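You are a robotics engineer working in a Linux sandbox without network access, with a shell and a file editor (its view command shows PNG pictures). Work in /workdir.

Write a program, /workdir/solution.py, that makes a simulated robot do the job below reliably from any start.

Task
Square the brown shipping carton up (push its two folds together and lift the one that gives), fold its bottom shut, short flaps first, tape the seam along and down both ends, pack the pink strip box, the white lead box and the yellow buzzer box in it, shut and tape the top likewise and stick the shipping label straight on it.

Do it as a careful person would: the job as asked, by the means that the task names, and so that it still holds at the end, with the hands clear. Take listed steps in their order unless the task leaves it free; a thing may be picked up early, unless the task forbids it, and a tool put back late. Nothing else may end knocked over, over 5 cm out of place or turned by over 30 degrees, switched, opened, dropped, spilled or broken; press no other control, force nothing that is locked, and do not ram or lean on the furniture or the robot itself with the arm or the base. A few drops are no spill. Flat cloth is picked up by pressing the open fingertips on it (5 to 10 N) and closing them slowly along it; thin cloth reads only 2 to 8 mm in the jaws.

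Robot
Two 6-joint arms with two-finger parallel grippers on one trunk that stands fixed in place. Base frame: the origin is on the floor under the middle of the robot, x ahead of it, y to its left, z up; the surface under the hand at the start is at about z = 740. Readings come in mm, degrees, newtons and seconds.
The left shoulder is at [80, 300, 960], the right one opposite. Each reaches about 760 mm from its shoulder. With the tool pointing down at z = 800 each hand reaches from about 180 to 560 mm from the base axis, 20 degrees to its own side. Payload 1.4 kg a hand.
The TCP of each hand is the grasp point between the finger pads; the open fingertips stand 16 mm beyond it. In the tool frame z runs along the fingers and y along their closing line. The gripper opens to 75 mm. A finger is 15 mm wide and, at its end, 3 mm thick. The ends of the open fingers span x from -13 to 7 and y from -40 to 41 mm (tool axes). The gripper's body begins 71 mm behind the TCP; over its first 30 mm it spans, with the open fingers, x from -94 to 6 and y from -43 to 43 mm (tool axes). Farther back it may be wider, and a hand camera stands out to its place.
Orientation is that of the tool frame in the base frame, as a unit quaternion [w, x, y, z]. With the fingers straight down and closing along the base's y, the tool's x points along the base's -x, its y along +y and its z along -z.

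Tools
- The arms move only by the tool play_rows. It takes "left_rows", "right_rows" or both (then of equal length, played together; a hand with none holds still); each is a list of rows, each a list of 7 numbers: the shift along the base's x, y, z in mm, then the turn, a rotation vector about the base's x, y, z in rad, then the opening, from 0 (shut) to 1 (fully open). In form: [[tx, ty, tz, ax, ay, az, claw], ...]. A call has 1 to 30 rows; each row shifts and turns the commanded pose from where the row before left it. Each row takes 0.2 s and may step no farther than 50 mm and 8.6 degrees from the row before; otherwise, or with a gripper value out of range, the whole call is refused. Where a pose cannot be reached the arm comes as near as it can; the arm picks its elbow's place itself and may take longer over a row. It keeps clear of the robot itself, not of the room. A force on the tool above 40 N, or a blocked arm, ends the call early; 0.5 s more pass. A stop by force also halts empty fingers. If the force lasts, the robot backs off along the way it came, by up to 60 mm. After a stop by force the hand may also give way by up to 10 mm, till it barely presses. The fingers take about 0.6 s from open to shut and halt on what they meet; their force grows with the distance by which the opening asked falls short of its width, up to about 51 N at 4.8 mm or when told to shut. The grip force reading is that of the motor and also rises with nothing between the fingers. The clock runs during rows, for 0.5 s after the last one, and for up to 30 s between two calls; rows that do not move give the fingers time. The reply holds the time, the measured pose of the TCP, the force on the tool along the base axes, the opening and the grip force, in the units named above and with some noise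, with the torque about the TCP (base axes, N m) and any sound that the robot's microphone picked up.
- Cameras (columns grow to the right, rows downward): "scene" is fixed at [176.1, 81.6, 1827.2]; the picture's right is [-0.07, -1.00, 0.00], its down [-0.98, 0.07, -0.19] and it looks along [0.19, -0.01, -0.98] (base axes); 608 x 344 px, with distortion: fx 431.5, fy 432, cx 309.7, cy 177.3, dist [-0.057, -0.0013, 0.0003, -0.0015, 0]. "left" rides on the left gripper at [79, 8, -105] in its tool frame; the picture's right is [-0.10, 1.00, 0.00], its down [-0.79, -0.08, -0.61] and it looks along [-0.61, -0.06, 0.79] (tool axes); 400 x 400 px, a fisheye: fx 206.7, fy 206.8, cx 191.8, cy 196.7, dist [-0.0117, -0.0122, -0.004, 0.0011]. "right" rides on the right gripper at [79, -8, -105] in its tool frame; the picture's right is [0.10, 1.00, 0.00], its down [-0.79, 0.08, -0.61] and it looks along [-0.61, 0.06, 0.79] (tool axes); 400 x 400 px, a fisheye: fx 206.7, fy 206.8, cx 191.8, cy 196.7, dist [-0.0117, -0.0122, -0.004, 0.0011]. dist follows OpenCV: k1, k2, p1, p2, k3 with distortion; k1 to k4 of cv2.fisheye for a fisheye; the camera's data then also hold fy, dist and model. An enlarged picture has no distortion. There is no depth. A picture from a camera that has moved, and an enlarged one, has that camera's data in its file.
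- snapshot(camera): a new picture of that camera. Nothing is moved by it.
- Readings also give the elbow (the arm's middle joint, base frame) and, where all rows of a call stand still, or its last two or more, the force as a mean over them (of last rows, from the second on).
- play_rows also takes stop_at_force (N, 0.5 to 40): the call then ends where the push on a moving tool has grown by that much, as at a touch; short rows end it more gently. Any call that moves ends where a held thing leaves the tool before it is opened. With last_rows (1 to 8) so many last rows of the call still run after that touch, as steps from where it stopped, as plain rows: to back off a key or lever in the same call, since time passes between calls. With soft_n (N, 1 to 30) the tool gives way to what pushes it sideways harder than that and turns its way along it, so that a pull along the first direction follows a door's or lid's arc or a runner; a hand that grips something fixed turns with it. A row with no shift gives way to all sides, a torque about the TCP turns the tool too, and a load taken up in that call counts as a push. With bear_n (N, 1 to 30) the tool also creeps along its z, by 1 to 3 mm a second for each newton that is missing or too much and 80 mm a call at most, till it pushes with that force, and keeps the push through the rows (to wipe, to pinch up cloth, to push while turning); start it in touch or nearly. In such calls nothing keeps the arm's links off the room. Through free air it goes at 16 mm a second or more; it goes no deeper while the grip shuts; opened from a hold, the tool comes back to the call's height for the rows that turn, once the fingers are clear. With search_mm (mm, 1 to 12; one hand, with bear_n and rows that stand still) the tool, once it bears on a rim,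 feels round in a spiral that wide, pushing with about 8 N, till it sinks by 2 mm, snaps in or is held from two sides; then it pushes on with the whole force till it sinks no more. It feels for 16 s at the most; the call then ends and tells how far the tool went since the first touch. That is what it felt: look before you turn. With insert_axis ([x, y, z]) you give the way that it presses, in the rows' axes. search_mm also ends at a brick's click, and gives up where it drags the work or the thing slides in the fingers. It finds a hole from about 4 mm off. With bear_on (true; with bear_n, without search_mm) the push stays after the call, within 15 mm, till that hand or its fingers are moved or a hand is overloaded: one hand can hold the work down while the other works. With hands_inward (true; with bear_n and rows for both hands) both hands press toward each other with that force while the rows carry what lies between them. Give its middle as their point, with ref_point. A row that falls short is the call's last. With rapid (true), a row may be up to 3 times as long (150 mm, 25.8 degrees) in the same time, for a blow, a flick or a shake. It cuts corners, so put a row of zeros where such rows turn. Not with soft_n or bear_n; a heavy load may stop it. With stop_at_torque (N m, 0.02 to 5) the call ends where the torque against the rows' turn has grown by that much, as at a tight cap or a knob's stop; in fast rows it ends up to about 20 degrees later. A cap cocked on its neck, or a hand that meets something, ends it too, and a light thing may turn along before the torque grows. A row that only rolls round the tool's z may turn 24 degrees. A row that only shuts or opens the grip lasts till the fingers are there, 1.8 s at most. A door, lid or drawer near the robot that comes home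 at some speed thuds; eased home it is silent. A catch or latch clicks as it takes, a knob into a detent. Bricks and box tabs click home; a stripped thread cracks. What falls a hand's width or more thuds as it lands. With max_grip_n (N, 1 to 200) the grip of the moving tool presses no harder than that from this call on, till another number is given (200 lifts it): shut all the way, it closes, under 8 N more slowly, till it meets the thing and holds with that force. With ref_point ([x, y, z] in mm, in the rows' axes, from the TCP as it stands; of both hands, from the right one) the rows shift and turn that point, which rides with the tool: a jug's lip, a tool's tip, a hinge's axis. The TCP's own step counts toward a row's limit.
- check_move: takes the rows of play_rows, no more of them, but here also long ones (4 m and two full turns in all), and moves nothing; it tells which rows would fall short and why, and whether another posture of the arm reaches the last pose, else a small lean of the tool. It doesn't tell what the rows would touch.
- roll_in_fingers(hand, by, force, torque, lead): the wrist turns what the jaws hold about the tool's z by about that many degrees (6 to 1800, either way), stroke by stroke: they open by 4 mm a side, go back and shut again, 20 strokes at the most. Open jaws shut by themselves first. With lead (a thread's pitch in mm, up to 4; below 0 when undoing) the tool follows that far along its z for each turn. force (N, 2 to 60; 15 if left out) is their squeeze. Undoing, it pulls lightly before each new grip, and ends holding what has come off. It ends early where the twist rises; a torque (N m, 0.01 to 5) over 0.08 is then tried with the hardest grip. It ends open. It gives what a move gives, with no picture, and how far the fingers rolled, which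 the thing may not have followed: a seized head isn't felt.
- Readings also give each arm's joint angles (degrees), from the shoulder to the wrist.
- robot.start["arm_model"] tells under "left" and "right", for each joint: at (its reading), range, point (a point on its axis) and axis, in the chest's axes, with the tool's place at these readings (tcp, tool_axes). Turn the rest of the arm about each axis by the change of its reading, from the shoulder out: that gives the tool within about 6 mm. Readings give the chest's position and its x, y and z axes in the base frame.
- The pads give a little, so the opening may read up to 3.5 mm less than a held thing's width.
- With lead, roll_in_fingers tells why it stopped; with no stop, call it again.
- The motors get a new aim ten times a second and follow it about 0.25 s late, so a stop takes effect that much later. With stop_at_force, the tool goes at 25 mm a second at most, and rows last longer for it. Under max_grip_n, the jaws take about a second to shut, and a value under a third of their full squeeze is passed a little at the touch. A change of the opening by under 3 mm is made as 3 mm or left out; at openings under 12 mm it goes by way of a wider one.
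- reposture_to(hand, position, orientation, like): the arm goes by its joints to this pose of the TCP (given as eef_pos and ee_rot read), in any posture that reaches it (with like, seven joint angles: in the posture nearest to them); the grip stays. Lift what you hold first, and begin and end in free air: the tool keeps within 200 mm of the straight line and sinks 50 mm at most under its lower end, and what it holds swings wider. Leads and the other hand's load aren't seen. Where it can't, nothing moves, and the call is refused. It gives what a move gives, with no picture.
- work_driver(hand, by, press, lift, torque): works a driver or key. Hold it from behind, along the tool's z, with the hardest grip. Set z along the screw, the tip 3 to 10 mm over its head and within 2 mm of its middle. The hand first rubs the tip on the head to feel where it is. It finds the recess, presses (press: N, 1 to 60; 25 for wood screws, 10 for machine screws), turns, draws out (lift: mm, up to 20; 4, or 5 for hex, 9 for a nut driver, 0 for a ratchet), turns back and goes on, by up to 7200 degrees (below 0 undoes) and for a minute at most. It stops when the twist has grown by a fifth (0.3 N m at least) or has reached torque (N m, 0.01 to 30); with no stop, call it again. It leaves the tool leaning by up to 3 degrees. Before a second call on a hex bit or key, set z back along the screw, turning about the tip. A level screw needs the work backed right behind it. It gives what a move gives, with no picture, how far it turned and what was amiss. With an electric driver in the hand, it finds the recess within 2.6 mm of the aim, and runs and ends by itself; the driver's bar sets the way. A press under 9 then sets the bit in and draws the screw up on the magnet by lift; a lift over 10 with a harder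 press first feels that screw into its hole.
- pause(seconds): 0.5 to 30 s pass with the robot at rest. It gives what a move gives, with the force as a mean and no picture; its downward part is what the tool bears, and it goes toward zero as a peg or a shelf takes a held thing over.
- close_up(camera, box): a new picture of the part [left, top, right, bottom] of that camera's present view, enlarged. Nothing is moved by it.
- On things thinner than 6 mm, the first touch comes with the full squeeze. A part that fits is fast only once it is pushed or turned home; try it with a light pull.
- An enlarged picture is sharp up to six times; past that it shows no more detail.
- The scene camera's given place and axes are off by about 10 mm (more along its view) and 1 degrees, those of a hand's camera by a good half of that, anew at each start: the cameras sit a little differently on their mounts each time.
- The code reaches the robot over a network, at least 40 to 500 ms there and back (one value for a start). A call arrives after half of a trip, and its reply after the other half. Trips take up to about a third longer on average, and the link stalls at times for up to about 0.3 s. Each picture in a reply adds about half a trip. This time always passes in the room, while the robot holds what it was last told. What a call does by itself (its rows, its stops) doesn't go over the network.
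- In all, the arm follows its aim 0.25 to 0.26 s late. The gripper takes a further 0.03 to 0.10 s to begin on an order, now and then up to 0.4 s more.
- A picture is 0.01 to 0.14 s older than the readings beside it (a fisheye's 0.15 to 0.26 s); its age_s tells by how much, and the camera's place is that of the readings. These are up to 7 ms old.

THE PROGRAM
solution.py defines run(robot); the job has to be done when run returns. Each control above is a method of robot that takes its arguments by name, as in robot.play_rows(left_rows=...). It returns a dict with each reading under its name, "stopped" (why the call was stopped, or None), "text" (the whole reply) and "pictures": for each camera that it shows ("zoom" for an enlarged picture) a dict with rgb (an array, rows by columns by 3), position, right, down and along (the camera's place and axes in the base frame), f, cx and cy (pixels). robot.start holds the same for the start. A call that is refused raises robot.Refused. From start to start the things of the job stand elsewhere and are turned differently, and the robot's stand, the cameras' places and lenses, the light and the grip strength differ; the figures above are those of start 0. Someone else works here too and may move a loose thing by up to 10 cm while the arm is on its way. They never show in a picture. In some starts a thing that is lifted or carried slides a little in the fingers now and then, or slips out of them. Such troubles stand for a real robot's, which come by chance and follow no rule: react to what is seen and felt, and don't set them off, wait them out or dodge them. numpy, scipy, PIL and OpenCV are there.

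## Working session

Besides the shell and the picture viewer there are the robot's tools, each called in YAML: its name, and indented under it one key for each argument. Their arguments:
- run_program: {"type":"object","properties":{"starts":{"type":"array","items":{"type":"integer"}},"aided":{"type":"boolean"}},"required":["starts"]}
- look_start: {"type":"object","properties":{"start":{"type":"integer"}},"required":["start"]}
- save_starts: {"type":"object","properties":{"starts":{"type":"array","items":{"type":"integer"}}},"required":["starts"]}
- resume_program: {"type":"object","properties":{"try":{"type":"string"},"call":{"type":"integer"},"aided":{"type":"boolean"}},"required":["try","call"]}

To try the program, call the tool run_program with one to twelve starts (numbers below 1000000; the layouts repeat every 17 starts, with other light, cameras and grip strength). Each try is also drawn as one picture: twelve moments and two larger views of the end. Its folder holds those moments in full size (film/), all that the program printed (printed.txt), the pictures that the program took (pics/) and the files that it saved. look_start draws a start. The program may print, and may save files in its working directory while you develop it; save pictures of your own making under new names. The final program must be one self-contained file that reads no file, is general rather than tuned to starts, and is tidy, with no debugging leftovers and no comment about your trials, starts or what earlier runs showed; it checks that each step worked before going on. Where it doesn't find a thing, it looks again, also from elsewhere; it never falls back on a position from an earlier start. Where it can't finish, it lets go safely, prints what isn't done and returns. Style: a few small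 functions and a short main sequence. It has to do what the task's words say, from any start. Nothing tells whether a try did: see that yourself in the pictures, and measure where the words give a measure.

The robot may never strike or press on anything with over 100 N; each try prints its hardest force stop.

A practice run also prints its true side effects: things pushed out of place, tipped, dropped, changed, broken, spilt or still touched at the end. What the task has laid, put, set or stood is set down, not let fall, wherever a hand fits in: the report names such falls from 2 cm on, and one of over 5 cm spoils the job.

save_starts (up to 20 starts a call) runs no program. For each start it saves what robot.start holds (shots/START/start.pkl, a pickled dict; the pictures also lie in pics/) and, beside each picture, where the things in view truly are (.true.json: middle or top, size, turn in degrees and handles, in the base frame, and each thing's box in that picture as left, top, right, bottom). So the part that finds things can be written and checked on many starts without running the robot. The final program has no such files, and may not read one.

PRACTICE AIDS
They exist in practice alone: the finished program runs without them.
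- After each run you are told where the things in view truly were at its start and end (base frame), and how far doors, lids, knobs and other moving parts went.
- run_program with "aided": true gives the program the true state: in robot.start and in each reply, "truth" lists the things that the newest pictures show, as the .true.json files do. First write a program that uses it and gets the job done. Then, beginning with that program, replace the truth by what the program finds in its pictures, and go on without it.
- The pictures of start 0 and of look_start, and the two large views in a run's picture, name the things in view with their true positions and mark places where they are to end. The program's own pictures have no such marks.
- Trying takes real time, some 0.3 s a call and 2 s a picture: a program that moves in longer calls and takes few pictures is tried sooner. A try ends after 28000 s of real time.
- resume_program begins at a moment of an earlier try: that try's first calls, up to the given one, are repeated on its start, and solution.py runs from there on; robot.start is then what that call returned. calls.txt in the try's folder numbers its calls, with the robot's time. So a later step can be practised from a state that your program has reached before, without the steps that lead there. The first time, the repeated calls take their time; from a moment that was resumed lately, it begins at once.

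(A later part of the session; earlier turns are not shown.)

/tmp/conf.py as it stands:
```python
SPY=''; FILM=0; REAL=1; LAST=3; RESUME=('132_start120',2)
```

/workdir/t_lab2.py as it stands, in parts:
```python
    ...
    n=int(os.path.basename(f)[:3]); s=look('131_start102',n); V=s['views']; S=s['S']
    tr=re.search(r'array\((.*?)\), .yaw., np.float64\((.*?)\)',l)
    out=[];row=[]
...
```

```bash
cd /workdir && sed 's/np.float64//;s/array//' runs/133_start120/log.txt | grep -v "score\|label\|gun\|yellow\|pink\|white" | sed 's/ 918. \]/]/; s/  */ /g' | cut -c1-170 | head -64; cat fin/carton.py
```

```text
== 2 fold_bottom_short_flaps call 217 t302
 #12 t311 slr [393.4 26.8] yaw -0.6 tip 0 w=41 n=0 f=0 l=0 r=0 fit 0.08 | off [-1.6 -0.8] -0.4 f-4 tip 4
 flap t322 r at [445.5 -83.8 969.6] err [ 1.6 -0.9 -4.3] 0.4deg F [5.7 1. 1.2] w 2.6
 #13 t328 slr [386.5 21.2] yaw -0.6 tip 0 w=44 n=0 f=0 l=0 r=0 fit 0.21 | off [-0.9 -3.8] 0.1 tip 2
 #14 t342 slr [367.5 -9. ] yaw -0.7 tip 0 w=72 n=0 f=0 l=0 r=0 fit 0.22 | off [-0.4 -3. ] 0.1 tip 2
 #15 t355 slr [366.7 -17.1] yaw -0.7 tip 0 w=78 n=0 f=0 l=0 r=0 fit 0.23 | off [ 0.7 -3. ] 0.4 tip 1
 spy 16 [365.9 -14.1 919.2] yaw -1.1 tip 1 w=79 n=0 f=1 l=1 r=-1 L [-127. 37. 66.] [-3. 1. -2.] R [56. 76. 41.] [ 2. -1. 2.]
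 spy 17 [365.7 -14.1 919.2] yaw -1.0 tip 1 w=79 n=0 f=1 l=1 r=-1 L [-134. 38. 62.] [ 4. -1. 2.] R [56. 76. 41.] [ 2. -0. 3.]
 spy 18 [365.7 -14.1 919.2] yaw -1.0 tip 1 w=79 n=0 f=1 l=1 r=-1 L [-131. 36. 62.] [-1. 0. -2.] R [56. 76. 41.] [2. 0. 0.]
 spy 19 [365.7 -14.1 919.2] yaw -1.0 tip 1 w=79 n=0 f=1 l=1 r=-1 L [-130. 38. 66.] [-1. -0. -2.] R [56. 76. 41.] [1. 0. 1.]
 #20 t363 slr [366.1 -17.6] yaw -0.6 tip 0 w=77 n=0 f=0 l=1 r=0 fit 0.25 | off [ 0.5 -3.5] 0.4 tip 1
 spy 21 [365.4 -14. 919.1] yaw -0.9 tip 1 w=79 n=0 f=1 l=1 r=-1 L [-131. 35. 53.] [ 2. -0. 1.] R [57. 76. 41.] [ 2. -0. 1.]
 spy 22 [365.3 -14. 919.1] yaw -0.9 tip 1 w=79 n=0 f=1 l=1 r=-1 L [-128. 40. 54.] [ 5. -2. 2.] R [57. 76. 41.] [ 1. -0. 1.]
 spy 23 [365.2 -14.1 919. ] yaw -0.9 tip 1 w=79 n=0 f=1 l=1 r=-1 L [-128. 39. 54.] [ 4. -0. 2.] R [57. 76. 41.] [ 1. -1. 1.]
 spy 24 [365.2 -13.9 918.9] yaw -1.0 tip 1 w=79 n=0 f=1 l=1 r=-1 L [-130. 37. 53.] [ 4. -2. 1.] R [57. 76. 41.] [ 1. -0. 1.]
 spy 25 [365. -14.4 919.1] yaw -1.0 tip 1 w=80 n=0 f=1 l=4 r=-1 L [-115. 40. 55.] [-4. 4. -2.] R [56. 77. 40.] [1. 0. 2.]
 spy 26 [363. -32. 918.6] yaw -0.8 tip 1 w=93 n=0 f=0 l=9 r=-1 L [-114. 41. 55.] [-3. 4. -2.] R [39. 78. 41.] [ 1. -1. 2.]
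 spy 27 [365.8 -51. 917.7] yaw -1.0 tip 0 w=106 n=0 f=-1 l=12 r=-1 L [-116. 36. 53.] [-5. 6. -2.] R [22. 76. 41.] [ 2. -2. 2.]
 spy 28 [368.2 -59.3 917.7] yaw -2.2 tip 0 w=110 n=0 f=-2 l=12 r=-1 L [-116. 24. 43.] [-5. 9. -0.] R [17. 75. 41.] [ 3. -5. 2.]
 spy 29 [368.1 -60. 917.6] yaw -2.2 tip 0 w=110 n=0 f=-2 l=12 r=-1 L [-115. 18. 37.] [-1. 8. 6.] R [17. 75. 41.] [ 3. -5. 1.]
 short by 19
 spy 30 [366.9 -33.6 918.6] yaw -2.2 tip 1 w=91 n=0 f=0 l=3 r=-1 L [-114. 24. 45.] [-0. -1. -4.] R [42. 78. 41.] [ 2. -1. 2.]
 spy 31 [367.4 -17.1 917.6] yaw -1.9 tip 0 w=79 n=0 f=-0 l=1 r=-1 L [-135. 27. 60.] [-5. -0. -2.] R [56. 77. 41.] [ 2. -1. 1.]
 #32 t384 slr [368.7 -20.2] yaw -1.8 tip 0 w=78 n=0 f=0 l=2 r=0 fit 0.30 | off [ 1.4 -3.2] 0.1 tip 0
 spy 33 [368.1 -15.2 917.7] yaw -0.9 tip 0 w=79 n=0 f=-3 l=1 r=-1 L [-127. 38. 65.] [ 4. -0. 2.] R [59. 80. 41.] [-5. -1. -0.]
 spy 34 [368.1 -15.2 917.7] yaw -0.9 tip 0 w=79 n=0 f=-3 l=1 r=-1 L [-133. 44. 65.] [ 4. -1. 2.] R [59. 80. 41.] [-5. -1. -1.]
 spy 35 [368.1 -15.2 917.7] yaw -0.9 tip 0 w=79 n=0 f=-3 l=1 r=-1 L [-129. 41. 65.] [-0. 1. -2.] R [59. 80. 40.] [-5. 0. -1.]
 #36 t392 slr [369.9 -19.3] yaw -0.5 tip 0 w=77 n=0 f=0 l=2 r=0 fit 0.31 | off [ 1.8 -4.1] 0.4 tip 0
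 spy 37 [368.1 -15.2 917.7] yaw -1.0 tip 0 w=79 n=0 f=-3 l=1 r=-1 L [-130. 37. 53.] [ 4. -1. 2.] R [59. 80. 41.] [-4. -1. -0.]
 spy 38 [368.2 -15.2 917.6] yaw -1.0 tip 0 w=79 n=0 f=-3 l=1 r=-1 L [-129. 41. 54.] [ 5. -0. 2.] R [59. 80. 41.] [-5. 0. -0.]
 spy 39 [368.2 -15.2 917.6] yaw -1.0 tip 0 w=79 n=0 f=-3 l=1 r=-1 L [-130. 41. 54.] [ 0. 0. -2.] R [59. 80. 41.] [-4. -0. 0.]
 spy 40 [368.2 -15.3 917.7] yaw -1.0 tip 0 w=79 n=0 f=-3 l=1 r=-1 L [-131. 39. 54.] [-1. -0. -2.] R [59. 80. 41.] [-5. -2. 0.]
 spy 41 [368.4 -16. 917.8] yaw -1.0 tip 0 w=79 n=0 f=-3 l=4 r=-1 L [-115. 38. 56.] [-5. 3. -2.] R [59. 80. 41.] [-4. -1. -1.]
 spy 42 [367.7 -35.8 918.1] yaw -0.9 tip 1 w=93 n=0 f=-3 l=8 r=-1 L [-114. 40. 55.] [-4. 4. -3.] R [40. 81. 41.] [-4. -2. -1.]
 spy 43 [372.6 -60.5 918.7] yaw -1.2 tip 1 w=110 n=0 f=-2 l=11 r=-1 L [-117. 29. 53.] [-5. 6. -2.] R [17. 76. 40.] [-2. -2. 0.]
 spy 44 [378.4 -74.9 917.5] yaw -1.4 tip 0 w=120 n=0 f=-4 l=11 r=-1 L [-115. 16. 45.] [-3. 7. -1.] R [ 5. 71. 41.] [-4. -3. -0.]
 spy 45 [383.2 -81.5 918.1] yaw -1.4 tip 1 w=126 n=0 f=-3 l=8 r=-1 L [-115. 4. 32.] [-0. 2. 2.] R [-2. 66. 41.] [-4. -2. -0.]
 short by 0
 spy 46 [385.4 -84.9 917.7] yaw -1.1 tip 0 w=129 n=0 f=-3 l=8 r=-1 L [-113. -0. 28.] [-1. 1. 4.] R [-4. 64. 40.] [-4. -3. -0.]
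 spy 47 [384.8 -84.6 917.4] yaw -1.1 tip 0 w=128 n=0 f=-4 l=8 r=-1 L [-111. -12. 6.] [-0. 2. 4.] R [-4. 65. 40.] [-5. -3. 0.]
 spy 48 [385.4 -85. 917.3] yaw -1.2 tip 0 w=129 n=0 f=-4 l=8 r=-1 L [-107. -19. -8.] [0. 2. 7.] R [-5. 64. 41.] [-5. -3. -0.]
 spy 49 [386.2 -85.8 917.2] yaw -1.4 tip 0 w=130 n=0 f=-4 l=8 r=-1 L [-116. -29. -31.] [-2. 1. 5.] R [-5. 64. 41.] [-4. -3. -0.]
 short t414 l at [360.1 43.5 896. ] err [-8.5 6.7 -4.9] 2.7deg F [-2.3 1.1 4.6] w 0.0
 spy 50 [377. -69.2 920. ] yaw -1.5 tip 2 w=115 n=0 f=-1 l=3 r=-1 L [-104. -18. 11.] [-1. 0. -2.] R [10. 72. 41.] [-3. -3. -0.]
 spy 51 [370.6 -35.1 920.1] yaw -1.5 tip 2 w=89 n=0 f=-1 l=2 r=-1 L [-114. 1. 46.] [ 1. -0. -2.] R [44. 79. 41.] [-4. -2. 0.]
 spy 52 [370.6 -31. 919.9] yaw -1.5 tip 2 w=86 n=0 f=-1 l=2 r=-1 L [-144. 5. 68.] [-0. -1. -2.] R [48. 79. 41.] [-3. -2. 1.]
 #53 t421 slr [367.1 -32.6] yaw -1.6 tip 0 w=89 n=0 f=0 l=5 r=0 fit 0.18 | off [-3.4 -1.5] -0.2 tip 2
 spy 54 [373.8 -25.2 920.5] yaw -1.0 tip 3 w=85 n=0 f=-3 l=2 r=-1 L [-138. 28. 62.] [ 4. -0. 2.] R [50. 81. 41.] [-3. 1. 0.]
 spy 55 [373.7 -25.2 920.4] yaw -1.0 tip 3 w=85 n=0 f=-3 l=2 r=-1 L [-145. 35. 62.] [ 0. 1. -2.] R [50. 82. 41.] [-5. -1. -0.]
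 spy 56 [373.7 -25.2 920.4] yaw -1.0 tip 3 w=85 n=0 f=-3 l=2 r=-1 L [-141. 33. 64.] [ 0. 1. -3.] R [50. 81. 41.] [-4. -1. -1.]
 #57 t431 slr [366.5 -28.2] yaw -2.1 tip 0 w=89 n=0 f=0 l=2 r=0 fit 0.11 | off [-7.1 -3. ] -1.1 tip 3
 spy 58 [373.7 -25.2 920.4] yaw -1.0 tip 3 w=85 n=0 f=-4 l=2 r=-1 L [-142. 30. 53.] [ 2. -2. 2.] R [50. 81. 41.] [-4. -1. 1.]
 spy 59 [373.7 -25.2 920.4] yaw -1.0 tip 3 w=85 n=0 f=-4 l=2 r=-1 L [-145. 36. 54.] [-1. -0. 0.] R [50. 82. 42.] [-3. -0. -1.]
 spy 60 [373.6 -25.2 920.4] yaw -1.0 tip 3 w=85 n=0 f=-4 l=2 r=-1 L [-144. 34. 49.] [-1. 0. -1.] R [50. 82. 41.] [-4. -0. 0.]
 spy 61 [373.6 -25.2 920.4] yaw -1.0 tip 3 w=85 n=0 f=-4 l=2 r=-1 L [-145. 34. 49.] [ 2. -0. -0.] R [50. 82. 41.] [-4. -1. 1.]
 spy 62 [373.6 -25.2 920.4] yaw -1.0 tip 3 w=85 n=0 f=-4 l=2 r=-1 L [-127. 35. 56.] [-4. 2. -1.] R [50. 81. 41.] [-5. -0. 0.]
 spy 63 [373. -36. 920.4] yaw -0.9 tip 3 w=93 n=0 f=-4 l=6 r=-1 L [-118. 35. 55.] [-3. 4. -2.] R [39. 82. 41.] [-3. -0. 0.]
 spy 64 [377.6 -59.7 920.2] yaw -0.7 tip 3 w=111 n=0 f=-4 l=9 r=-1 L [-118. 24. 54.] [-5. 6. -2.] R [16. 76. 41.] [-2. 0. 0.]
 spy 65 [386. -74.4 920.2] yaw -1.0 tip 3 w=123 n=0 f=-3 l=8 r=-1 L [-114. 8. 42.] [-5. 4. -1.] R [ 1. 68. 41.] [-2. -2. 1.]
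 spy 66 [388.4 -77.8 920.2] yaw -1.1 tip 3 w=126 n=0 f=-3 l=7 r=-1 L [-112. -1. 31.] [-1. 3. 1.] R [-2. 66. 41.] [-2. -1. 0.]
 short by -5
 spy 67 [389.4 -79.1 920. ] yaw -1.1 tip 3 w=128 n=0 f=-3 l=7 r=-1 L [-110. -5. 24.] [-1. 1. 4.] R [-3. 65. 41.] [-2. -2. 1.]
 spy 68 [388. -77.6 920. ] yaw -1.2 tip 3 w=126 n=0 f=-3 l=8 r=-1 L [-110. -15. 1.] [-1. 2. 4.] R [-2. 67. 41.] [-2. -1. 2.]
 spy 69 [388.9 -78.2 918.9] yaw -1.1 tip 2 w=127 n=0 f=-4 l=8 r=-1 L [-111. -24. -20.] [-2. 1. 4.] R [-3. 66. 41.] [-3. -2. 2.]
from things import *

FLAPS = ('near', 'far', 'left', 'right')
FLAT_OPENING = pose((-2, -50.5, 0), turn(X, 90))


class Carton:
    """The carton as seen from the opening S that is being worked on: the angle of its walls, of each flap, and of the flaps at the other end."""

    def __init__(self, S, **angles):
        self.S, self.angles = S, {'walls': 90.0, 'other': 0.0, **dict.fromkeys(FLAPS, 0.0), **angles}

    def lies(self):
        return abs(self.S[2, 2]) < 0.5

    def slant(self):
        """From the middle of the opening to the middle of the far wall."""
        return turn(Z, self.angles['walls']) @ (75, 0, 0) + 2 * Y

    def changed(self, x=0, y=0, yaw=0, **angles):
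        """The carton slid on the table and with other angles; the near wall stays in place as the walls turn."""
        new = Carton(self.S, **{**self.angles, **angles})
        new.S = slid(self.S, (x, y, yaw)) @ pose(new.slant() - self.slant())
        return new

    def panels(self):
        """Walls and flaps, each as its middle and two half edges."""
        across = turn(Z, self.angles['walls']) @ X
        outward = np.cross(across, Z)
        sides = [(-self.slant(), 110 * X, -Y, 0), (self.slant(), 110 * X, Y, 0), (-110 * X - 2 * outward, 73 * across, -outward, 4), (110 * X + 2 * outward, 73 * across, outward, 4)]
        panels = []
        for name, (middle, half, out, sunk) in zip(FLAPS, sides):
            panels.append((middle - 50.5 * Z, half * 1.02, (50.5 - sunk) * Z))
            for angle, end in ((self.angles[name], 1), (self.angles['other'], -1)):
                flap = 38.5 * (np.cos(np.radians(angle)) * end * Z - np.sin(np.radians(angle)) * out)
                panels.append((middle + (end * (50.5 - sunk) - 50.5) * Z + flap, half, flap))
        panels = np.array(panels) @ self.S[:3, :3].T
        panels[:, 0] += self.S[:3, 3]
        return panels

    def corners(self):
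        panels = self.panels()
        return panels[:, :1] + vec((1, 1), (1, -1), (-1, -1), (-1, 1)) @ panels[:, 1:]

    def block(self):
        points = apply(inv(self.S), self.corners().reshape(-1, 3))
        return self.S @ pose((points.max(0) + points.min(0)) / 2), np.ptp(points, axis=0) / 2 + 2

    def turned_over(self):
        """The same carton, shut at this end, as seen from its other opening."""
        return Carton(self.S @ pose((0, 0, -101), turn(X, 180)), walls=180 - self.angles['walls'], other=90.0)


def flat_carton(middle):
    """The flat carton whose outline has this middle."""
    return Carton(pose((*middle[:2, 3], TABLE + 6.6), middle[:3, :3]) @ FLAT_OPENING, walls=2)


def flat_middle(carton):
    """The middle of a lying carton's outline once it is pressed flat."""
    return carton.changed(walls=2).S @ inv(FLAT_OPENING)


def under(carton):
    """The frame on the table under the middle of a lying carton's lower wall."""
    return carton.S @ pose(-carton.slant() - (0, 2, 50.5), turn(X, -90))


def far_wall_frame(carton):
    """The opening as it will be when the walls are square and the far wall has stayed in place."""
    return carton.S @ pose(carton.slant() - 77 * Y)


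def by_far_wall(S, **angles):
    """The carton whose far wall stands as that of a square carton at S does."""
    return Carton(S @ pose(77 * Y - Carton(S, **angles).slant()), **angles)
```

```bash
cd /workdir && wc -l fin/*.py && cat d.sh && cat build.py | head -60
```

```text
   108 fin/cal.py
    46 fin/cam.py
    76 fin/carton.py
   117 fin/dev.py
   363 fin/fold.py
   233 fin/handle.py
   124 fin/hands.py
   341 fin/job.py
   136 fin/kin.py
    49 fin/mask.py
    71 fin/plan.py
   265 fin/rig.py
   130 fin/see.py
   155 fin/things.py
   115 fin/track.py
   243 fin/world.py
    22 fin/x1.py
    18 fin/x2.py
  2612 total
# d.sh REAL LAST [run step]
cd /workdir; echo "SPY='$SPY'; FILM=${FILM:-0}; REAL=$1; LAST=$2; RESUME=$([ -n "$3" ] && echo "('$3',$4)" || echo None)" > /tmp/conf.py
python3 build.py fin/{kin,cam,plan,rig,mask,cal,see,things,carton,hands,track,world,handle,fold,job,dev}.py /tmp/conf.py
[ -n "$3" ] && python3 -c "
import pickle; print('resume at call',pickle.load(open('/workdir/runs/$3/ck%02d.pkl'%$4,'rb'))['dev']['n'])"; true
import sys,re
out=''
for f in sys.argv[1:]:
    t=open(f).read()
    t=re.sub(r'^from [a-z]+ import \*\n','',t,flags=re.M)
    out+=t+'\n\n'
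open('/workdir/solution.py','w').write(out)
compile(out,'solution.py','exec')
import ast,collections
names=[]
for n in ast.parse(out).body:
    if isinstance(n,(ast.FunctionDef,ast.ClassDef)): names.append(n.name)
    if isinstance(n,ast.Assign): names+=[x.id for t in n.targets for x in ast.walk(t) if isinstance(x,ast.Name)]
d=[k for k,c in collections.Counter(names).items() if c>1 and k!='run']
if d: print('DUPLICATE NAMES',d)
```

```bash
cd /workdir && cat fin/fold.py
```

```text
from handle import *

BOTTOM_UP, UPRIGHT = TABLE + 178, TABLE + 103


def lip_hover(S):
    return lip_tool(S, 8, -28) @ pose((16, 0, -12))


def squaring_poses(S):
    carton = Carton(S, walls=2)
    folds, square = fold_tools(under(carton), 0, (10, 14)), carton.changed(walls=87).S @ pose(-50 * X)
    return {'left': [folds['left'], lip_hover(square), lip_hover(square @ pose(-18 * X)), lip_tool(square, 22)], 'right': [folds['right'], shifted(folds['right'], -18 * X)]}


def pressing_tools(F, spots, up=0):
    """Both hands on their spots on the flat carton whose middle is F."""
    places = {hand: apply(F, spot + up * Z) for hand, spot in spots.items()}
    return {hand: natural(hand, p, np.interp(np.linalg.norm(p - arm_base(hand)), (480, 600), (5, 24))) for hand, p in places.items()}


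def draw_flat(rig):
    """Press on the flat carton with both hands and draw it to where it can be squared up."""
    S, will_do = site(rig, flat_carton(seam_frame(400, -35, TABLE, 5)), squaring_poses, (0, 7, -7, 14))
    goal = S @ inv(FLAT_OPENING)
    for _ in range(6):
        T, rise = flat_middle(rig.carton), 150 * np.sin(np.radians(rig.carton.angles['walls']))
        if will_do(T @ FLAT_OPENING):
            return
        far, angle = gap(T, goal)
        step = blend(T, goal, min(1, 45 / max(angle, 1)))
        across = turn(Z, azimuth_of(step[:3, :3] @ T[0, :3]) / -2) @ Y
        outward = np.clip(295 - T[0, 3] + 95 * abs(across[0]), 0, 60)
        spots = {hand: apply(inv(T), T[:3, 3] + SIDE[hand] * 95 * across + outward * X) + 4.5 * Z for hand in SIDE}
        reach(rig, lambda S: pressing_tools(flat_middle(rig.carton), spots, 50 + rise), 0, 'walls')
        T = flat_middle(rig.carton)
        rig.move(pressing_tools(T, spots, 10))
        rig.settle(*SIDE)
        rig.move(pressing_tools(T, spots), push=dict.fromkeys(SIDE, -6 * Z), speed=15)
        note_carton(rig, flat_carton(step))
        for s in np.r_[np.linspace(0.15, 1, 3 + int(far / 50)), 1]:
            goals = pressing_tools(pose(blend(T, step, s)[:3, 3], blend(T, step, s * s)[:3, :3]), spots)
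            ahead = {hand: (apply(P, TIP) - apply(rig.arms[hand].at(), TIP)) * (1, 1, 0) for hand, P in goals.items()}
            pushes = {hand: 3.5 * way / max(8, np.linalg.norm(way)) - 6 * Z for hand, way in ahead.items()}
            rig.firm({hand: [P] for hand, P in goals.items()}, pushes, dict.fromkeys(SIDE, Z), speed=60)
        status(rig, 'drawn')  #D
        rig.relax(*SIDE)
        rig.move({hand: arm.at() for hand, arm in rig.arms.items()}, push=dict.fromkeys(SIDE, NONE))
        lift(rig, *SIDE, by=(50 + rise) * Z)
        see_carton(rig, 'walls')
    check((gap(flat_middle(rig.carton), goal) < vec(30, 12)).all(), 'the flat carton could not be drawn into place')


def span(rig):
    return np.linalg.norm(np.subtract(*(apply(arm.at(), TIP) for arm in rig.arms.values())))


def push_folds(rig, effort):
    """Stand a left finger behind one fold, push the other against it and lift that one as it gives."""
    start = rig.carton.angles['walls'] * (rig.carton.angles['walls'] > 6)
    reach(rig, lambda S: fold_tools(under(rig.carton), start, (12, 14), 50), {'left': 0, 'right': 0.16}, 'walls')
    F, u = under(rig.carton), rig.carton.S[:3, 0]

    def push_to(angle, force):
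        rig.move(fold_tools(F, angle), push={'left': force * u - 5 * Z, 'right': -force * turn(F[:3, 1], -0.33 * angle) @ u}, speed=40)
    rig.move(fold_tools(F, start, (7, 11), 14), speed=70)
    rig.settle(*SIDE)
    rig.move(fold_tools(F, start, (6, 10), 1.5), push={'left': -4 * Z, 'right': -1.5 * Z * (start == 0)}, speed=10)
    F = shifted(F, u * (apply(inv(F) @ rig.arms['left'].at(), TIP)[0] + 115))
    rig.move(fold_tools(F, start, (0, -4)), push={'left': 3 * u - 5 * Z, 'right': -4 * u - Z}, speed=12)
    status(rig, 'touch')  #D
    flat = span(rig)
    for angle, force in ((1, effort), (7, effort), (12, effort - 2), (18, 13), (25, 10), (45, 7), (70, 5), (86, 4)):
        if angle > start:
            push_to(angle, force)
            log('    span', angle, '%.0f' % (flat - span(rig)))  #D
        if angle == 45 and start == 0 and flat - span(rig) < 12:
            push_to(20, 3)
            push_to(4, 1)
            break
    status(rig, 'squared')  #D
    rig.move({'left': rig.arms['left'].aim, 'right': shifted(rig.arms['right'].aim, -3 * Z)}, push={'left': -2 * Z, 'right': -0.5 * u - 6 * Z})
    rig.move({'left': shifted(rig.arms['left'].aim, -45 * u)}, push={'left': -Z}, speed=50)
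    status(rig, 'left off')  #D
    lift(rig, 'left', by=-15 * u + 70 * Z)
    see_carton(rig, 'walls', walls=86 if angle > 45 else 2)


def square_up(rig):
    """Square the lying carton; the right hand ends holding its walls upright."""
    for effort in (20, 24, 27, 27):
        draw_flat(rig)
        push_folds(rig, effort)
        if rig.carton.angles['walls'] > 70:
            return
        lift(rig, 'right', by=30 * rig.carton.S[:3, 0] + 50 * Z)
        see_carton(rig, 'walls')
    raise Failed('the carton did not square up')


def caught_flap(rig, hand):
    """Whether the shut jaws have the card between them; from then on its loss is noticed."""
    arm = rig.arms[hand]
    status(rig, 'flap', [hand])  #D
    arm.least_width = 1.0 * (arm.claw == 0 and 1.5 < arm.width < 6)
    return arm.least_width > 0


def stand_up(rig, goal, along, leaving={}):
    """Take the lying carton by a place along its upper flap and stand it on the goal, while the other hand may leave it."""
    left = rig.arms['left']
    reach(rig, lambda S: {'left': lip_hover(far_wall_frame(rig.carton) @ pose(along * X))}, 0.8, *(['walls'] if leaving else []))
    check(rig.carton.angles['walls'] > 60, 'the carton has fallen flat again')
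    S = far_wall_frame(rig.carton) @ pose(along * X)
    pivot = apply(S, (0, -79, -103 if rig.carton.angles['other'] else -178))

    def tilted(angle, off):
        edge = apply(S, (0, 77, 77))
        return shifted(lip_tool(S, off), apply(about(pivot, S[:3, 0], -angle), edge) - edge)
    rig.move({'left': [shifted(lip_tool(S, 10, 0), -12 * S[:3, 0]), lip_tool(S, 22)]}, speed=50)
    rig.settle('left')
    rig.move({'left': tilted(1, 11)}, {'left': 26 / 75}, speed=60)
    rig.move({'left': [tilted(8, 6), tilted(16, 2), tilted(24, 0)], **leaving}, {'left': 0}, dict.fromkeys(leaving, NONE), speed=160)
    check(caught_flap(rig, 'left'), 'the flap was not caught')
    note_carton(rig, by_far_wall(goal, **{**rig.carton.angles, **({'walls': 40} if leaving else {})}))
    if leaving:
        rig.move({'right': shifted(rig.arms['right'].aim, 90 * S[:3, 0] + 40 * S[:3, 2] - 20 * Z), 'left': shifted(left.aim, 25 * Z)})
    first, last = left.aim, hang_tool(goal @ pose(along * X))
    rig.move({'left': [shifted(blend(first, last, s), (46 * np.sin(np.pi * s) + 24 * s) * Z) for s in np.linspace(0, 1, 7)[1:]]})
    rig.settle('left')
    rig.grip({'left': 0}, max_grip_n=3)
    rig.move({'left': last}, speed=25)
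    rig.settle('left', tries=2)
    rig.grip({'left': 0}, max_grip_n=200)
    status(rig, 'stood', ['left'])  #D


def erect(rig):
    """Square the flat carton and stand it on its top flaps."""
    if rig.carton.lies():
        clear_site(rig)
        square_up(rig)
        goal = site(rig, Carton(seam_frame(385, -40, BOTTOM_UP)), lambda S: {'left': [hang_tool(S @ pose(-50 * X)), flap_tool(S, 69)], 'right': [end_tool(S, 'right', (70, 81, 97), 42)]})[0]
        holding, u = rig.arms['right'].aim, rig.carton.S[:3, 0]
        stand_up(rig, goal, -50, {'right': [shifted(holding, 30 * u + 40 * Z), shifted(holding, 70 * u + 50 * Z)]})
        see_carton(rig, 'walls')


def hand_over(rig):
    """The right hand takes the standing carton by its far flap, and the left one leaves it."""
    left, right = rig.arms['left'], rig.arms['right']
    reach(rig, lambda S: {'right': end_tool(far_wall_frame(rig.carton), 'right', (70, 81, 97), 42)}, 0.5, 'walls')
    S = far_wall_frame(rig.carton)
    rig.move({'right': end_tool(S, 'right', (40, 81, 46), 42)}, speed=60)
    rig.settle('right')
    rig.move({'right': end_tool(S, 'right', (40, 77, 46), 42)}, {'right': 0}, rest=3)
    check(caught_flap(rig, 'right'), 'the carton was not handed over')
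    if left.least_width:
        rig.grip({'left': 40 / 75})
        rig.move({'left': [shifted(left.aim, S[:3, :3] @ by) for by in ((-35, 0, 40), (-80, -15, 55), (-130, -40, 55))], 'right': right.aim}, push={'left': NONE, 'right': -2 * Z})
    see_carton(rig, 'walls')


def overbend(rig, angle):
    """Bend the corners of the held carton past square, so that they stay open."""
    S, walls = far_wall_frame(rig.carton), rig.carton.angles['walls']
    rig.travel('left', wall_tool(S, walls, 60, 40), 1)
    rig.move({'left': wall_tool(S, walls, 35), 'right': rig.arms['right'].aim}, push={'right': -2 * Z})
    rig.settle('left')
    rig.move({'left': [wall_tool(S, a) for a in np.linspace(walls, angle, 12)]}, push={'left': 3 * S[:3, 0]}, speed=60)
    rig.move({'left': end_tool(S, 'left', (185, -28, 10), 48)}, push={'left': NONE}, speed=70)
    note_carton(rig, by_far_wall(S, walls=88))
    rig.corners_bent = True


def true_walls(rig):
    """Bend the held carton's walls on, or draw its far wall back, till they stand nearly square."""
    for angle in (122, 128, 132, 134):
        walls = rig.carton.angles['walls']
        if walls < 75 or not rig.corners_bent:
            overbend(rig, angle)
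        elif walls > 93:
            square = rig.carton.changed(walls=86)
            by = (far_wall_frame(square) - far_wall_frame(rig.carton))[:3, 3]
            rig.move({'right': shifted(rig.arms['right'].aim, by)}, push={'right': NONE}, speed=30)
            rig.settle('right', tries=1)
            note_carton(rig, square)
        else:
            return
        see_carton(rig, 'walls')
    check(72 < rig.carton.angles['walls'] < 97, 'the carton does not stay square')


def fold_short_flaps(rig, *hands):
    """Each hand pushes the short flap at its end in and down into the opening; tells whether they stay there."""
    reach(rig, lambda S: {hand: shifted(short_tool(far_wall_frame(rig.carton), hand, 0), 12 * Z) for hand in hands}, 0, 'walls', *hands)
    S = far_wall_frame(rig.carton)
    way = {hand: [short_tool(S, hand, k) for k in range(7)] for hand in hands}
    push = {hand: [S[:3, :3] @ turn(Y, SIDE[hand] * a) @ (SIDE[hand] * f, 0, 0) for f, a in ((4, 0), (5, 10), (4, 35), (3, 65), (3, 90), (3, 105))] for hand in hands}
    rig.move({hand: way[hand][0] for hand in hands})
    rig.settle(*hands)
    rig.move({hand: way[hand][1:4] for hand in hands}, push={hand: push[hand][:3] for hand in hands}, speed=22)
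    short_by = max(-SIDE[hand] * apply(inv(S) @ rig.arms[hand].at(), TIP)[0] for hand in hands) - 70
    log('    short by %.0f' % short_by)  #D
    if short_by < 15:
        rig.move({hand: way[hand][4:] for hand in hands}, push={hand: push[hand][3:] for hand in hands}, speed=30)
        status(rig, 'short', hands)  #D
    away = ((75, 0, 25), (150, 10, 70)) if short_by < 15 else ((150, 30, 60),)
    rig.move({hand: [end_tool(S, hand, p, 42) for p in away] for hand in hands}, push=dict.fromkeys(hands, NONE), speed=70)
    if short_by < 15:
        note_carton(rig, Carton(S, **{**rig.carton.angles, 'walls': 90, **dict.fromkeys(hands, 62)}))
    see_carton(rig, 'walls', *hands)
    return min(rig.carton.angles[hand] for hand in hands) > 42


def take_far_flap(rig):
    """Take the far flap with the left hand, leaning it out a little unless it is folded already."""
    for _ in range(3):
        if rig.arms['left'].least_width:
            return
        angle = rig.carton.angles['far'] if rig.carton.angles['far'] > 18 else -2
        S = reach(rig, lambda S: {'left': flap_tool(S, angle, 66, 140)}, 0.75, 'far')
        rig.move({'left': flap_tool(S, angle)}, speed=60)
        rig.settle('left')
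        rig.grip({'left': 0})
        if not caught_flap(rig, 'left'):
            rig.move({'left': flap_tool(S, angle, 66, 140)}, {'left': 0.75})
    check(rig.arms['left'].least_width, 'the long flap was not caught')


def fold_held_flap(rig, hand, holder):
    """Fold the short flap at a hand's end; if it does not go, the holder leans the far flap out of its way."""
    for _ in range(4):
        if hand == 'left':
            true_walls(rig)
        if fold_short_flaps(rig, hand):
            return
        S = far_wall_frame(rig.carton)
        rig.move({holder: about(apply(S, (0, 77, 0)), S[:3, 0], -4) @ rig.arms[holder].aim}, push={holder: -3 * Z})
    raise Failed('a short flap did not fold')


def fold_bottom_short_flaps(rig):
    """One hand holds the carton by its far flap while the other folds the short flap at its end."""
    if rig.carton.angles['left'] < 42:
        hand_over(rig)
        fold_held_flap(rig, 'left', 'right')
    take_far_flap(rig)
    if rig.arms['right'].least_width:
        rig.grip({'right': 0.8})
        rig.move({'right': [end_tool(rig.carton.S, 'right', p[:3], 42, p[3]) for p in ((70, 77, 80, 5), (120, 68, 92, 12), (160, 45, 85, 15))]}, push={'right': NONE})
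    fold_held_flap(rig, 'right', 'left')


def fold_top_short_flaps(rig):
    check(any(fold_short_flaps(rig, *SIDE) for _ in range(2)), 'a short flap did not fold')


def long_flap_poses(S):
    return {'left': [flap_tool(S, 0, 70, 155), flap_tool(S, 69), flap_tool(S, 66, 62, 150)],
            'right': [bridge_tool(S, (-62, -43, 2)), near_tool(S, -14, 60)]}


def press_short_flaps(rig, S, lean, force):
    """Press both short flaps level, while the far flap leans out so that it does not pinch them; tells whether they went down."""
    edge = turn(Y, min(rig.carton.angles['left'], 62)) @ (0, 0, 77)
    rig.move({'right': [bridge_tool(S, (x, -43, max(60, edge[2] + 16))) for x in (-25, edge[0] - 132)], 'left': flap_tool(S, lean)}, push={'right': NONE})
    rig.settle('right')
    rig.move({'right': bridge_tool(S, (-62, -43, 2))}, push={'right': -force * Z}, speed=40)
    status(rig, 'bridge', ['right'])  #D
    above = rig.arms['right'].at()[2, 3] - rig.arms['right'].aim[2, 3]
    if above < -17:
        rig.move({'right': bridge_tool(S, (-22, -43, 12))}, push={'right': NONE})
    return -17 <= above < 11


def fold_far_flap(rig):
    """Fold the far flap, which is in the left hand, while the right one keeps the short flaps down."""
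    left, S = rig.arms['left'], rig.carton.S
    goal, will_do = site(rig, Carton(seam_frame(405, -55, S[2, 3]), **rig.carton.angles), long_flap_poses, (0, -5, -10))
    if not will_do(S):
        held = inv(S) @ left.aim
        note_carton(rig, Carton(goal, **rig.carton.angles))
        rig.firm({'left': [blend(S, goal, s) @ held for s in (0.3, 0.6, 1, 1)]}, speed=60)
        rig.relax('left')
        S = see_carton(rig)
    if rig.carton.angles['far'] < 30:
        S = reach(rig, lambda S: {'right': bridge_tool(S, (20, -34, 100))}, 0)
        check(any(press_short_flaps(rig, S, *way) for way in ((-4, 4), (-11, 7), (-16, 10))), 'the short flaps do not go down')
        rig.move({'left': [flap_tool(S, angle) for angle in (14, 27, 40)]}, push={'left': NONE}, spin=14)
        rig.move({'right': [bridge_tool(S, (-50, -44, 40)), bridge_tool(S, (20, -44, 100))]}, push={'right': NONE})
    rig.move({'left': [flap_tool(S, angle) for angle in (52, 62, 69)]}, spin=14)
    status(rig, 'far', ['left'])  #D
    note_carton(rig, rig.carton.changed(far=68, left=89, right=89))


def push_near_flap(rig):
    """Push the near flap round its crease, as hard as it needs, while the left hand holds against it."""
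    left, right = rig.arms['left'], rig.arms['right']
    S = reach(rig, lambda S: {'right': shifted(near_tool(S, -14, 60), 40 * Z)}, 1, 'far', 'near')
    check(rig.carton.angles['far'] > 45, 'the far long flap did not fold')
    rig.move({'right': near_tool(S, -14, 60)})
    rig.settle('right')
    rig.move({'right': near_tool(S, 0, 60)}, speed=40)
    held, angle, force = inv(left.at()) @ S, 0, 6
    left.point = apply(held, (-20, 25, 19))
    for _ in range(14):
        across, down = force * np.cos(np.radians(angle)), force * np.sin(np.radians(angle)) + 1.5
        rig.move({'right': near_tool(S, angle + 8, 60), 'left': left.aim}, push={'right': across * S[:3, 1] - down * Z, 'left': (2 - across) * S[:3, 1]}, speed=40)
        tip = apply(inv(left.at() @ held) @ right.at(), TIP) + 39 * Y
        reached = np.degrees(np.arctan2(tip[1] + 5, tip[2]))
        log('    near', '%.0f %.0f' % (reached, force), tip)  #D
        angle, force = max(angle, reached), np.clip(force + 0.25 * (angle + 7 - reached), 4, 12)
        if angle > 52:
            break
    rig.move({'left': left.aim, 'right': near_tool(S, 62, 52)}, push={'left': NONE, 'right': 2 * S[:3, 1] - 8 * Z}, speed=40)
    left.point = TIP
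    check(angle > 33, 'the near long flap did not fold')
    return see_carton(rig, 'far', near=65)


def long_flaps_beyond(rig, angle):
    return min(rig.carton.angles['near'], rig.carton.angles['far']) > angle


def fold_long_flaps(rig):
    """Fold the far flap over the short ones, push the near one after it and crease both."""
    if not long_flaps_beyond(rig, 30):
        take_far_flap(rig)
        fold_far_flap(rig)
        S = push_near_flap(rig)
        rig.grip({'left': 16 / 75})
        rig.move({'left': [flap_tool(S, 68, 58, 112), flap_tool(S, 66, 62, 150)]}, speed=40)
        rig.move({'right': end_tool(S, 'right', (-10, 0, 3), 34)}, {'right': 40 / 75}, {'right': -14 * Z}, speed=30, rest=3)
        rig.move({'right': [end_tool(S, 'right', p, 34) for p in ((0, 0, 40), (40, 0, 85))]}, push={'right': NONE})
        see_carton(rig, 'far', 'near', near=46, far=46)
        check(all(30 < rig.carton.angles[flap] < 70 for flap in ('near', 'far')), 'the long flaps did not fold')


def slide_carton(rig, goal, will_do):
    """Take the standing carton between the open jaws by two opposite edges and slide it to the goal."""
    def corners(S, out=0, up=0):
        return {hand: shifted(corner_tool(S, hand, out, shy), up * Z) for hand in SIDE}

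    def squeeze(S):
        return {hand: SIDE[hand] * 6 * S[:3, :3] @ unit((114, -79, 0)) for hand in SIDE}
    for _ in range(4):
        if will_do(rig.carton.S):
            return
        shy = choose((0, 0.5, 1), lambda s: 6 * s, lambda s: ease(rig, 'right', [corner_tool(S, 'right', 42, s) for S in (rig.carton.S, goal)], FIXED, 56))[0]
        log('shy', shy)  #D
        S = reach(rig, lambda S: corners(S, 42, 15), 0.75)
        rig.move(corners(S, 16))
        rig.settle(*SIDE)
        rig.move(corners(S), push=squeeze(S), speed=30)
        way = [blend(S, goal, s) for s in np.linspace(0, 1, 7)[1:]]
        note_carton(rig, Carton(goal, **rig.carton.angles))
        rig.move({hand: [corners(G)[hand] for G in way] for hand in SIDE}, push={hand: [squeeze(G)[hand] for G in way] for hand in SIDE}, speed=60)
        rig.settle(*SIDE, within=3, tries=2)
        status(rig, 'slid')  #D
        rig.move({hand: [corners(goal, 16)[hand], corners(goal, 42, 15)[hand]] for hand in SIDE}, push=dict.fromkeys(SIDE, NONE), speed=60)
        see_carton(rig)
    check((gap(rig.carton.S, goal) < vec(35, 10)).all(), 'the carton could not be slid into place')
```

```bash
cd /workdir && cat fin/hands.py
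```

```text
from rig import *

ROLLER = vec(141.5, -50.5, 0)
SHORT_FOLD = [(150, 40, 52, 26, 15), (105, 40, 52, 26, 15), (85, 40, 50, 26, 15), (70, 38, 44, 28, 15), (60, 22, 24, 32, 8), (56, 8, -3, 38, 3), (60, 0, -27, 42, 0)]


def tool(p, z, x=None, y=None, point=TIP):
    """Tool pose with the fingertips at p and the fingers along z."""
    R = axes(z, x=x, y=y)
    return pose(np.asarray(p, float) - R @ point, R)


def slanted(azimuth, tilt):
    """The direction that leans from straight down toward an azimuth."""
    return turn(Z, azimuth) @ turn(Y, -tilt) @ -Z


def aimed(p, azimuth, tilt, roll=0):
    fingers = slanted(azimuth, tilt)
    return tool(p, fingers, x=turn(fingers, roll) @ -Z)


def azimuth_of(v):
    return np.degrees(np.arctan2(v[1], v[0]))


def natural(hand, p, tilt):
    """The hand leaning away from its shoulder, and turned so that it keeps off the other hand."""
    azimuth = azimuth_of(p - arm_base(hand))
    return aimed(p, azimuth, tilt, 0.6 * azimuth)


def seam_frame(x, y, z, swivel=0):
    """Frame of a carton's opening: x along the seam to the right, y away from the robot."""
    return pose((x, y, z), turn(Z, swivel - 90))


def end_tool(S, hand, p, slope, lean=0):
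    """A hand that reaches in from its own end of the opening S, jaws across the seam; p's x counts toward that end."""
    end = -SIDE[hand]
    R = turn(X, lean) @ axes(slanted(0, -end * slope), x=vec(end, 0, -1))
    return S @ pose(vec(*p) * (end, 1, 1) - R @ TIP, R)


def short_tool(S, hand, stage):
    """A hand on its way to folding the short flap at its end."""
    return end_tool(S, hand, SHORT_FOLD[stage][:3], *SHORT_FOLD[stage][3:])


def fold_tools(F, angle, out=(0, 0), up=0):
    """Both hands on the two folds of the lying carton, whose walls stand at this angle; F lies under its lower wall."""
    astride = np.interp(angle, (45, 86), (0, 1))
    fold = vec(111 + out[1] - 7 * astride, -25, 7 + up + 5 * astride) + turn(Y, -angle) @ (150, 0, 0)
    right = tool(fold, slanted(0, -30 - angle / 8), x=-Y, point=TIP + (0, 9, 0))
    return {'left': F @ tool((-115 - out[0], -25, 2 + up), slanted(0, 35), x=-Y), 'right': F @ about(fold, right[:3, 1], -10) @ right}


def lip_tool(S, off, deep=22):
    """The left hand's jaws round the upper flap of a lying carton, coming from above and from the left."""
    along, across = turn(X, -28) @ -Z, turn(X, -28) @ Y
    return S @ pose((0, 77, 77) + along * deep + across * off, axes(along * np.cos(0.66) + X * np.sin(0.66), x=-X))


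def hang_tool(S):
    """The left hand that holds the standing carton by its far flap."""
    return S @ pose((0, 77, 55), axes(slanted(0, 38), x=-X))


def wall_tool(S, angle, off=10, z=-20):
    """The left hand's far finger outside the left wall, which stands at this angle."""
    p = vec(-110, 75, z) + turn(Z, angle) @ (-100, off, 0)
    return end_tool(S, 'left', (-p[0], p[1] - 38, z), 48)


def flap_tool(S, angle=0, height=54, out=88):
    """The left hand's fingers astride the far flap, which is folded by this angle."""
    return about(apply(S, (0, 77, 0)), S[:3, 0], angle) @ end_tool(S, 'left', (out, 77, height), 69)


def bridge_tool(S, p):
    """The right hand lying over both short flaps."""
    return S @ tool(p, slanted(194, 47), x=turn(Z, 14) @ (-1, 0, 1))


def near_tool(S, angle, height):
    """The open right hand's near fingertip on the near flap, which is folded by this angle."""
    return end_tool(S, 'right', vec(-25, -39, 0) + turn(X, -angle) @ (0, -5, height), 34)


def corner_tool(S, hand, out=0, shy=0):
    """Open jaws round an upright edge of the carton: the far left one, or the near right one, where shy keeps the hand off the robot's trunk."""
    end, swivel = -SIDE[hand], azimuth_of(S[:3, 1])
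    outward = unit((end, -end, 0))
    azimuth, twist, tilt = (45 - 0.75 * swivel, 12 - 0.5 * swivel, 48) if hand == 'left' else (20 - 0.6 * swivel + 25 * shy, -8, 48 - 13 * shy)
    return S @ tool(vec(end * 114, -end * 79, -26) + outward * (out - 21), slanted(azimuth_of(-outward) + azimuth, tilt), y=-turn(Z, twist + 90) @ outward)


def clamp_tool(K, hand, out=0):
    """Open fingertips on an end wall of the carton whose middle is K."""
    end = -SIDE[hand]
    R = turn(X, -33) @ axes((-end * np.cos(0.244), np.sin(0.244), 0), x=Y)
    return K @ pose(vec(end * (114 + out), -25, 8) - R @ TIP, R)


def gun_at(S, along, height, lean):
    """Pose of the tape gun whose roller is at this place over the seam and which runs to the left."""
    R = turn(Y, lean) @ np.column_stack([-Z, X, -Y])
    return S @ pose((along, 0, height) - R @ ROLLER, R)


def side_tool(S, p):
    """The left hand reaching onto the carton from its far side."""
    return aimed(apply(S, p), azimuth_of(S[:3, 1]) - 143, 60, -60)


def box_grip(size, off, tilt, deep=17):
    return tool((-off, 0, size[2] / 2 - deep), slanted(0, tilt), x=X)


def label_grip(azimuth, pitch, deep=14):
    return tool((deep - 57, 0, 0), slanted(azimuth, 90 - pitch), y=Z)


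GRIP_TO_TAPE = tool((-42, -17, -5), slanted(0, 15), x=X, point=np.zeros(3))
```

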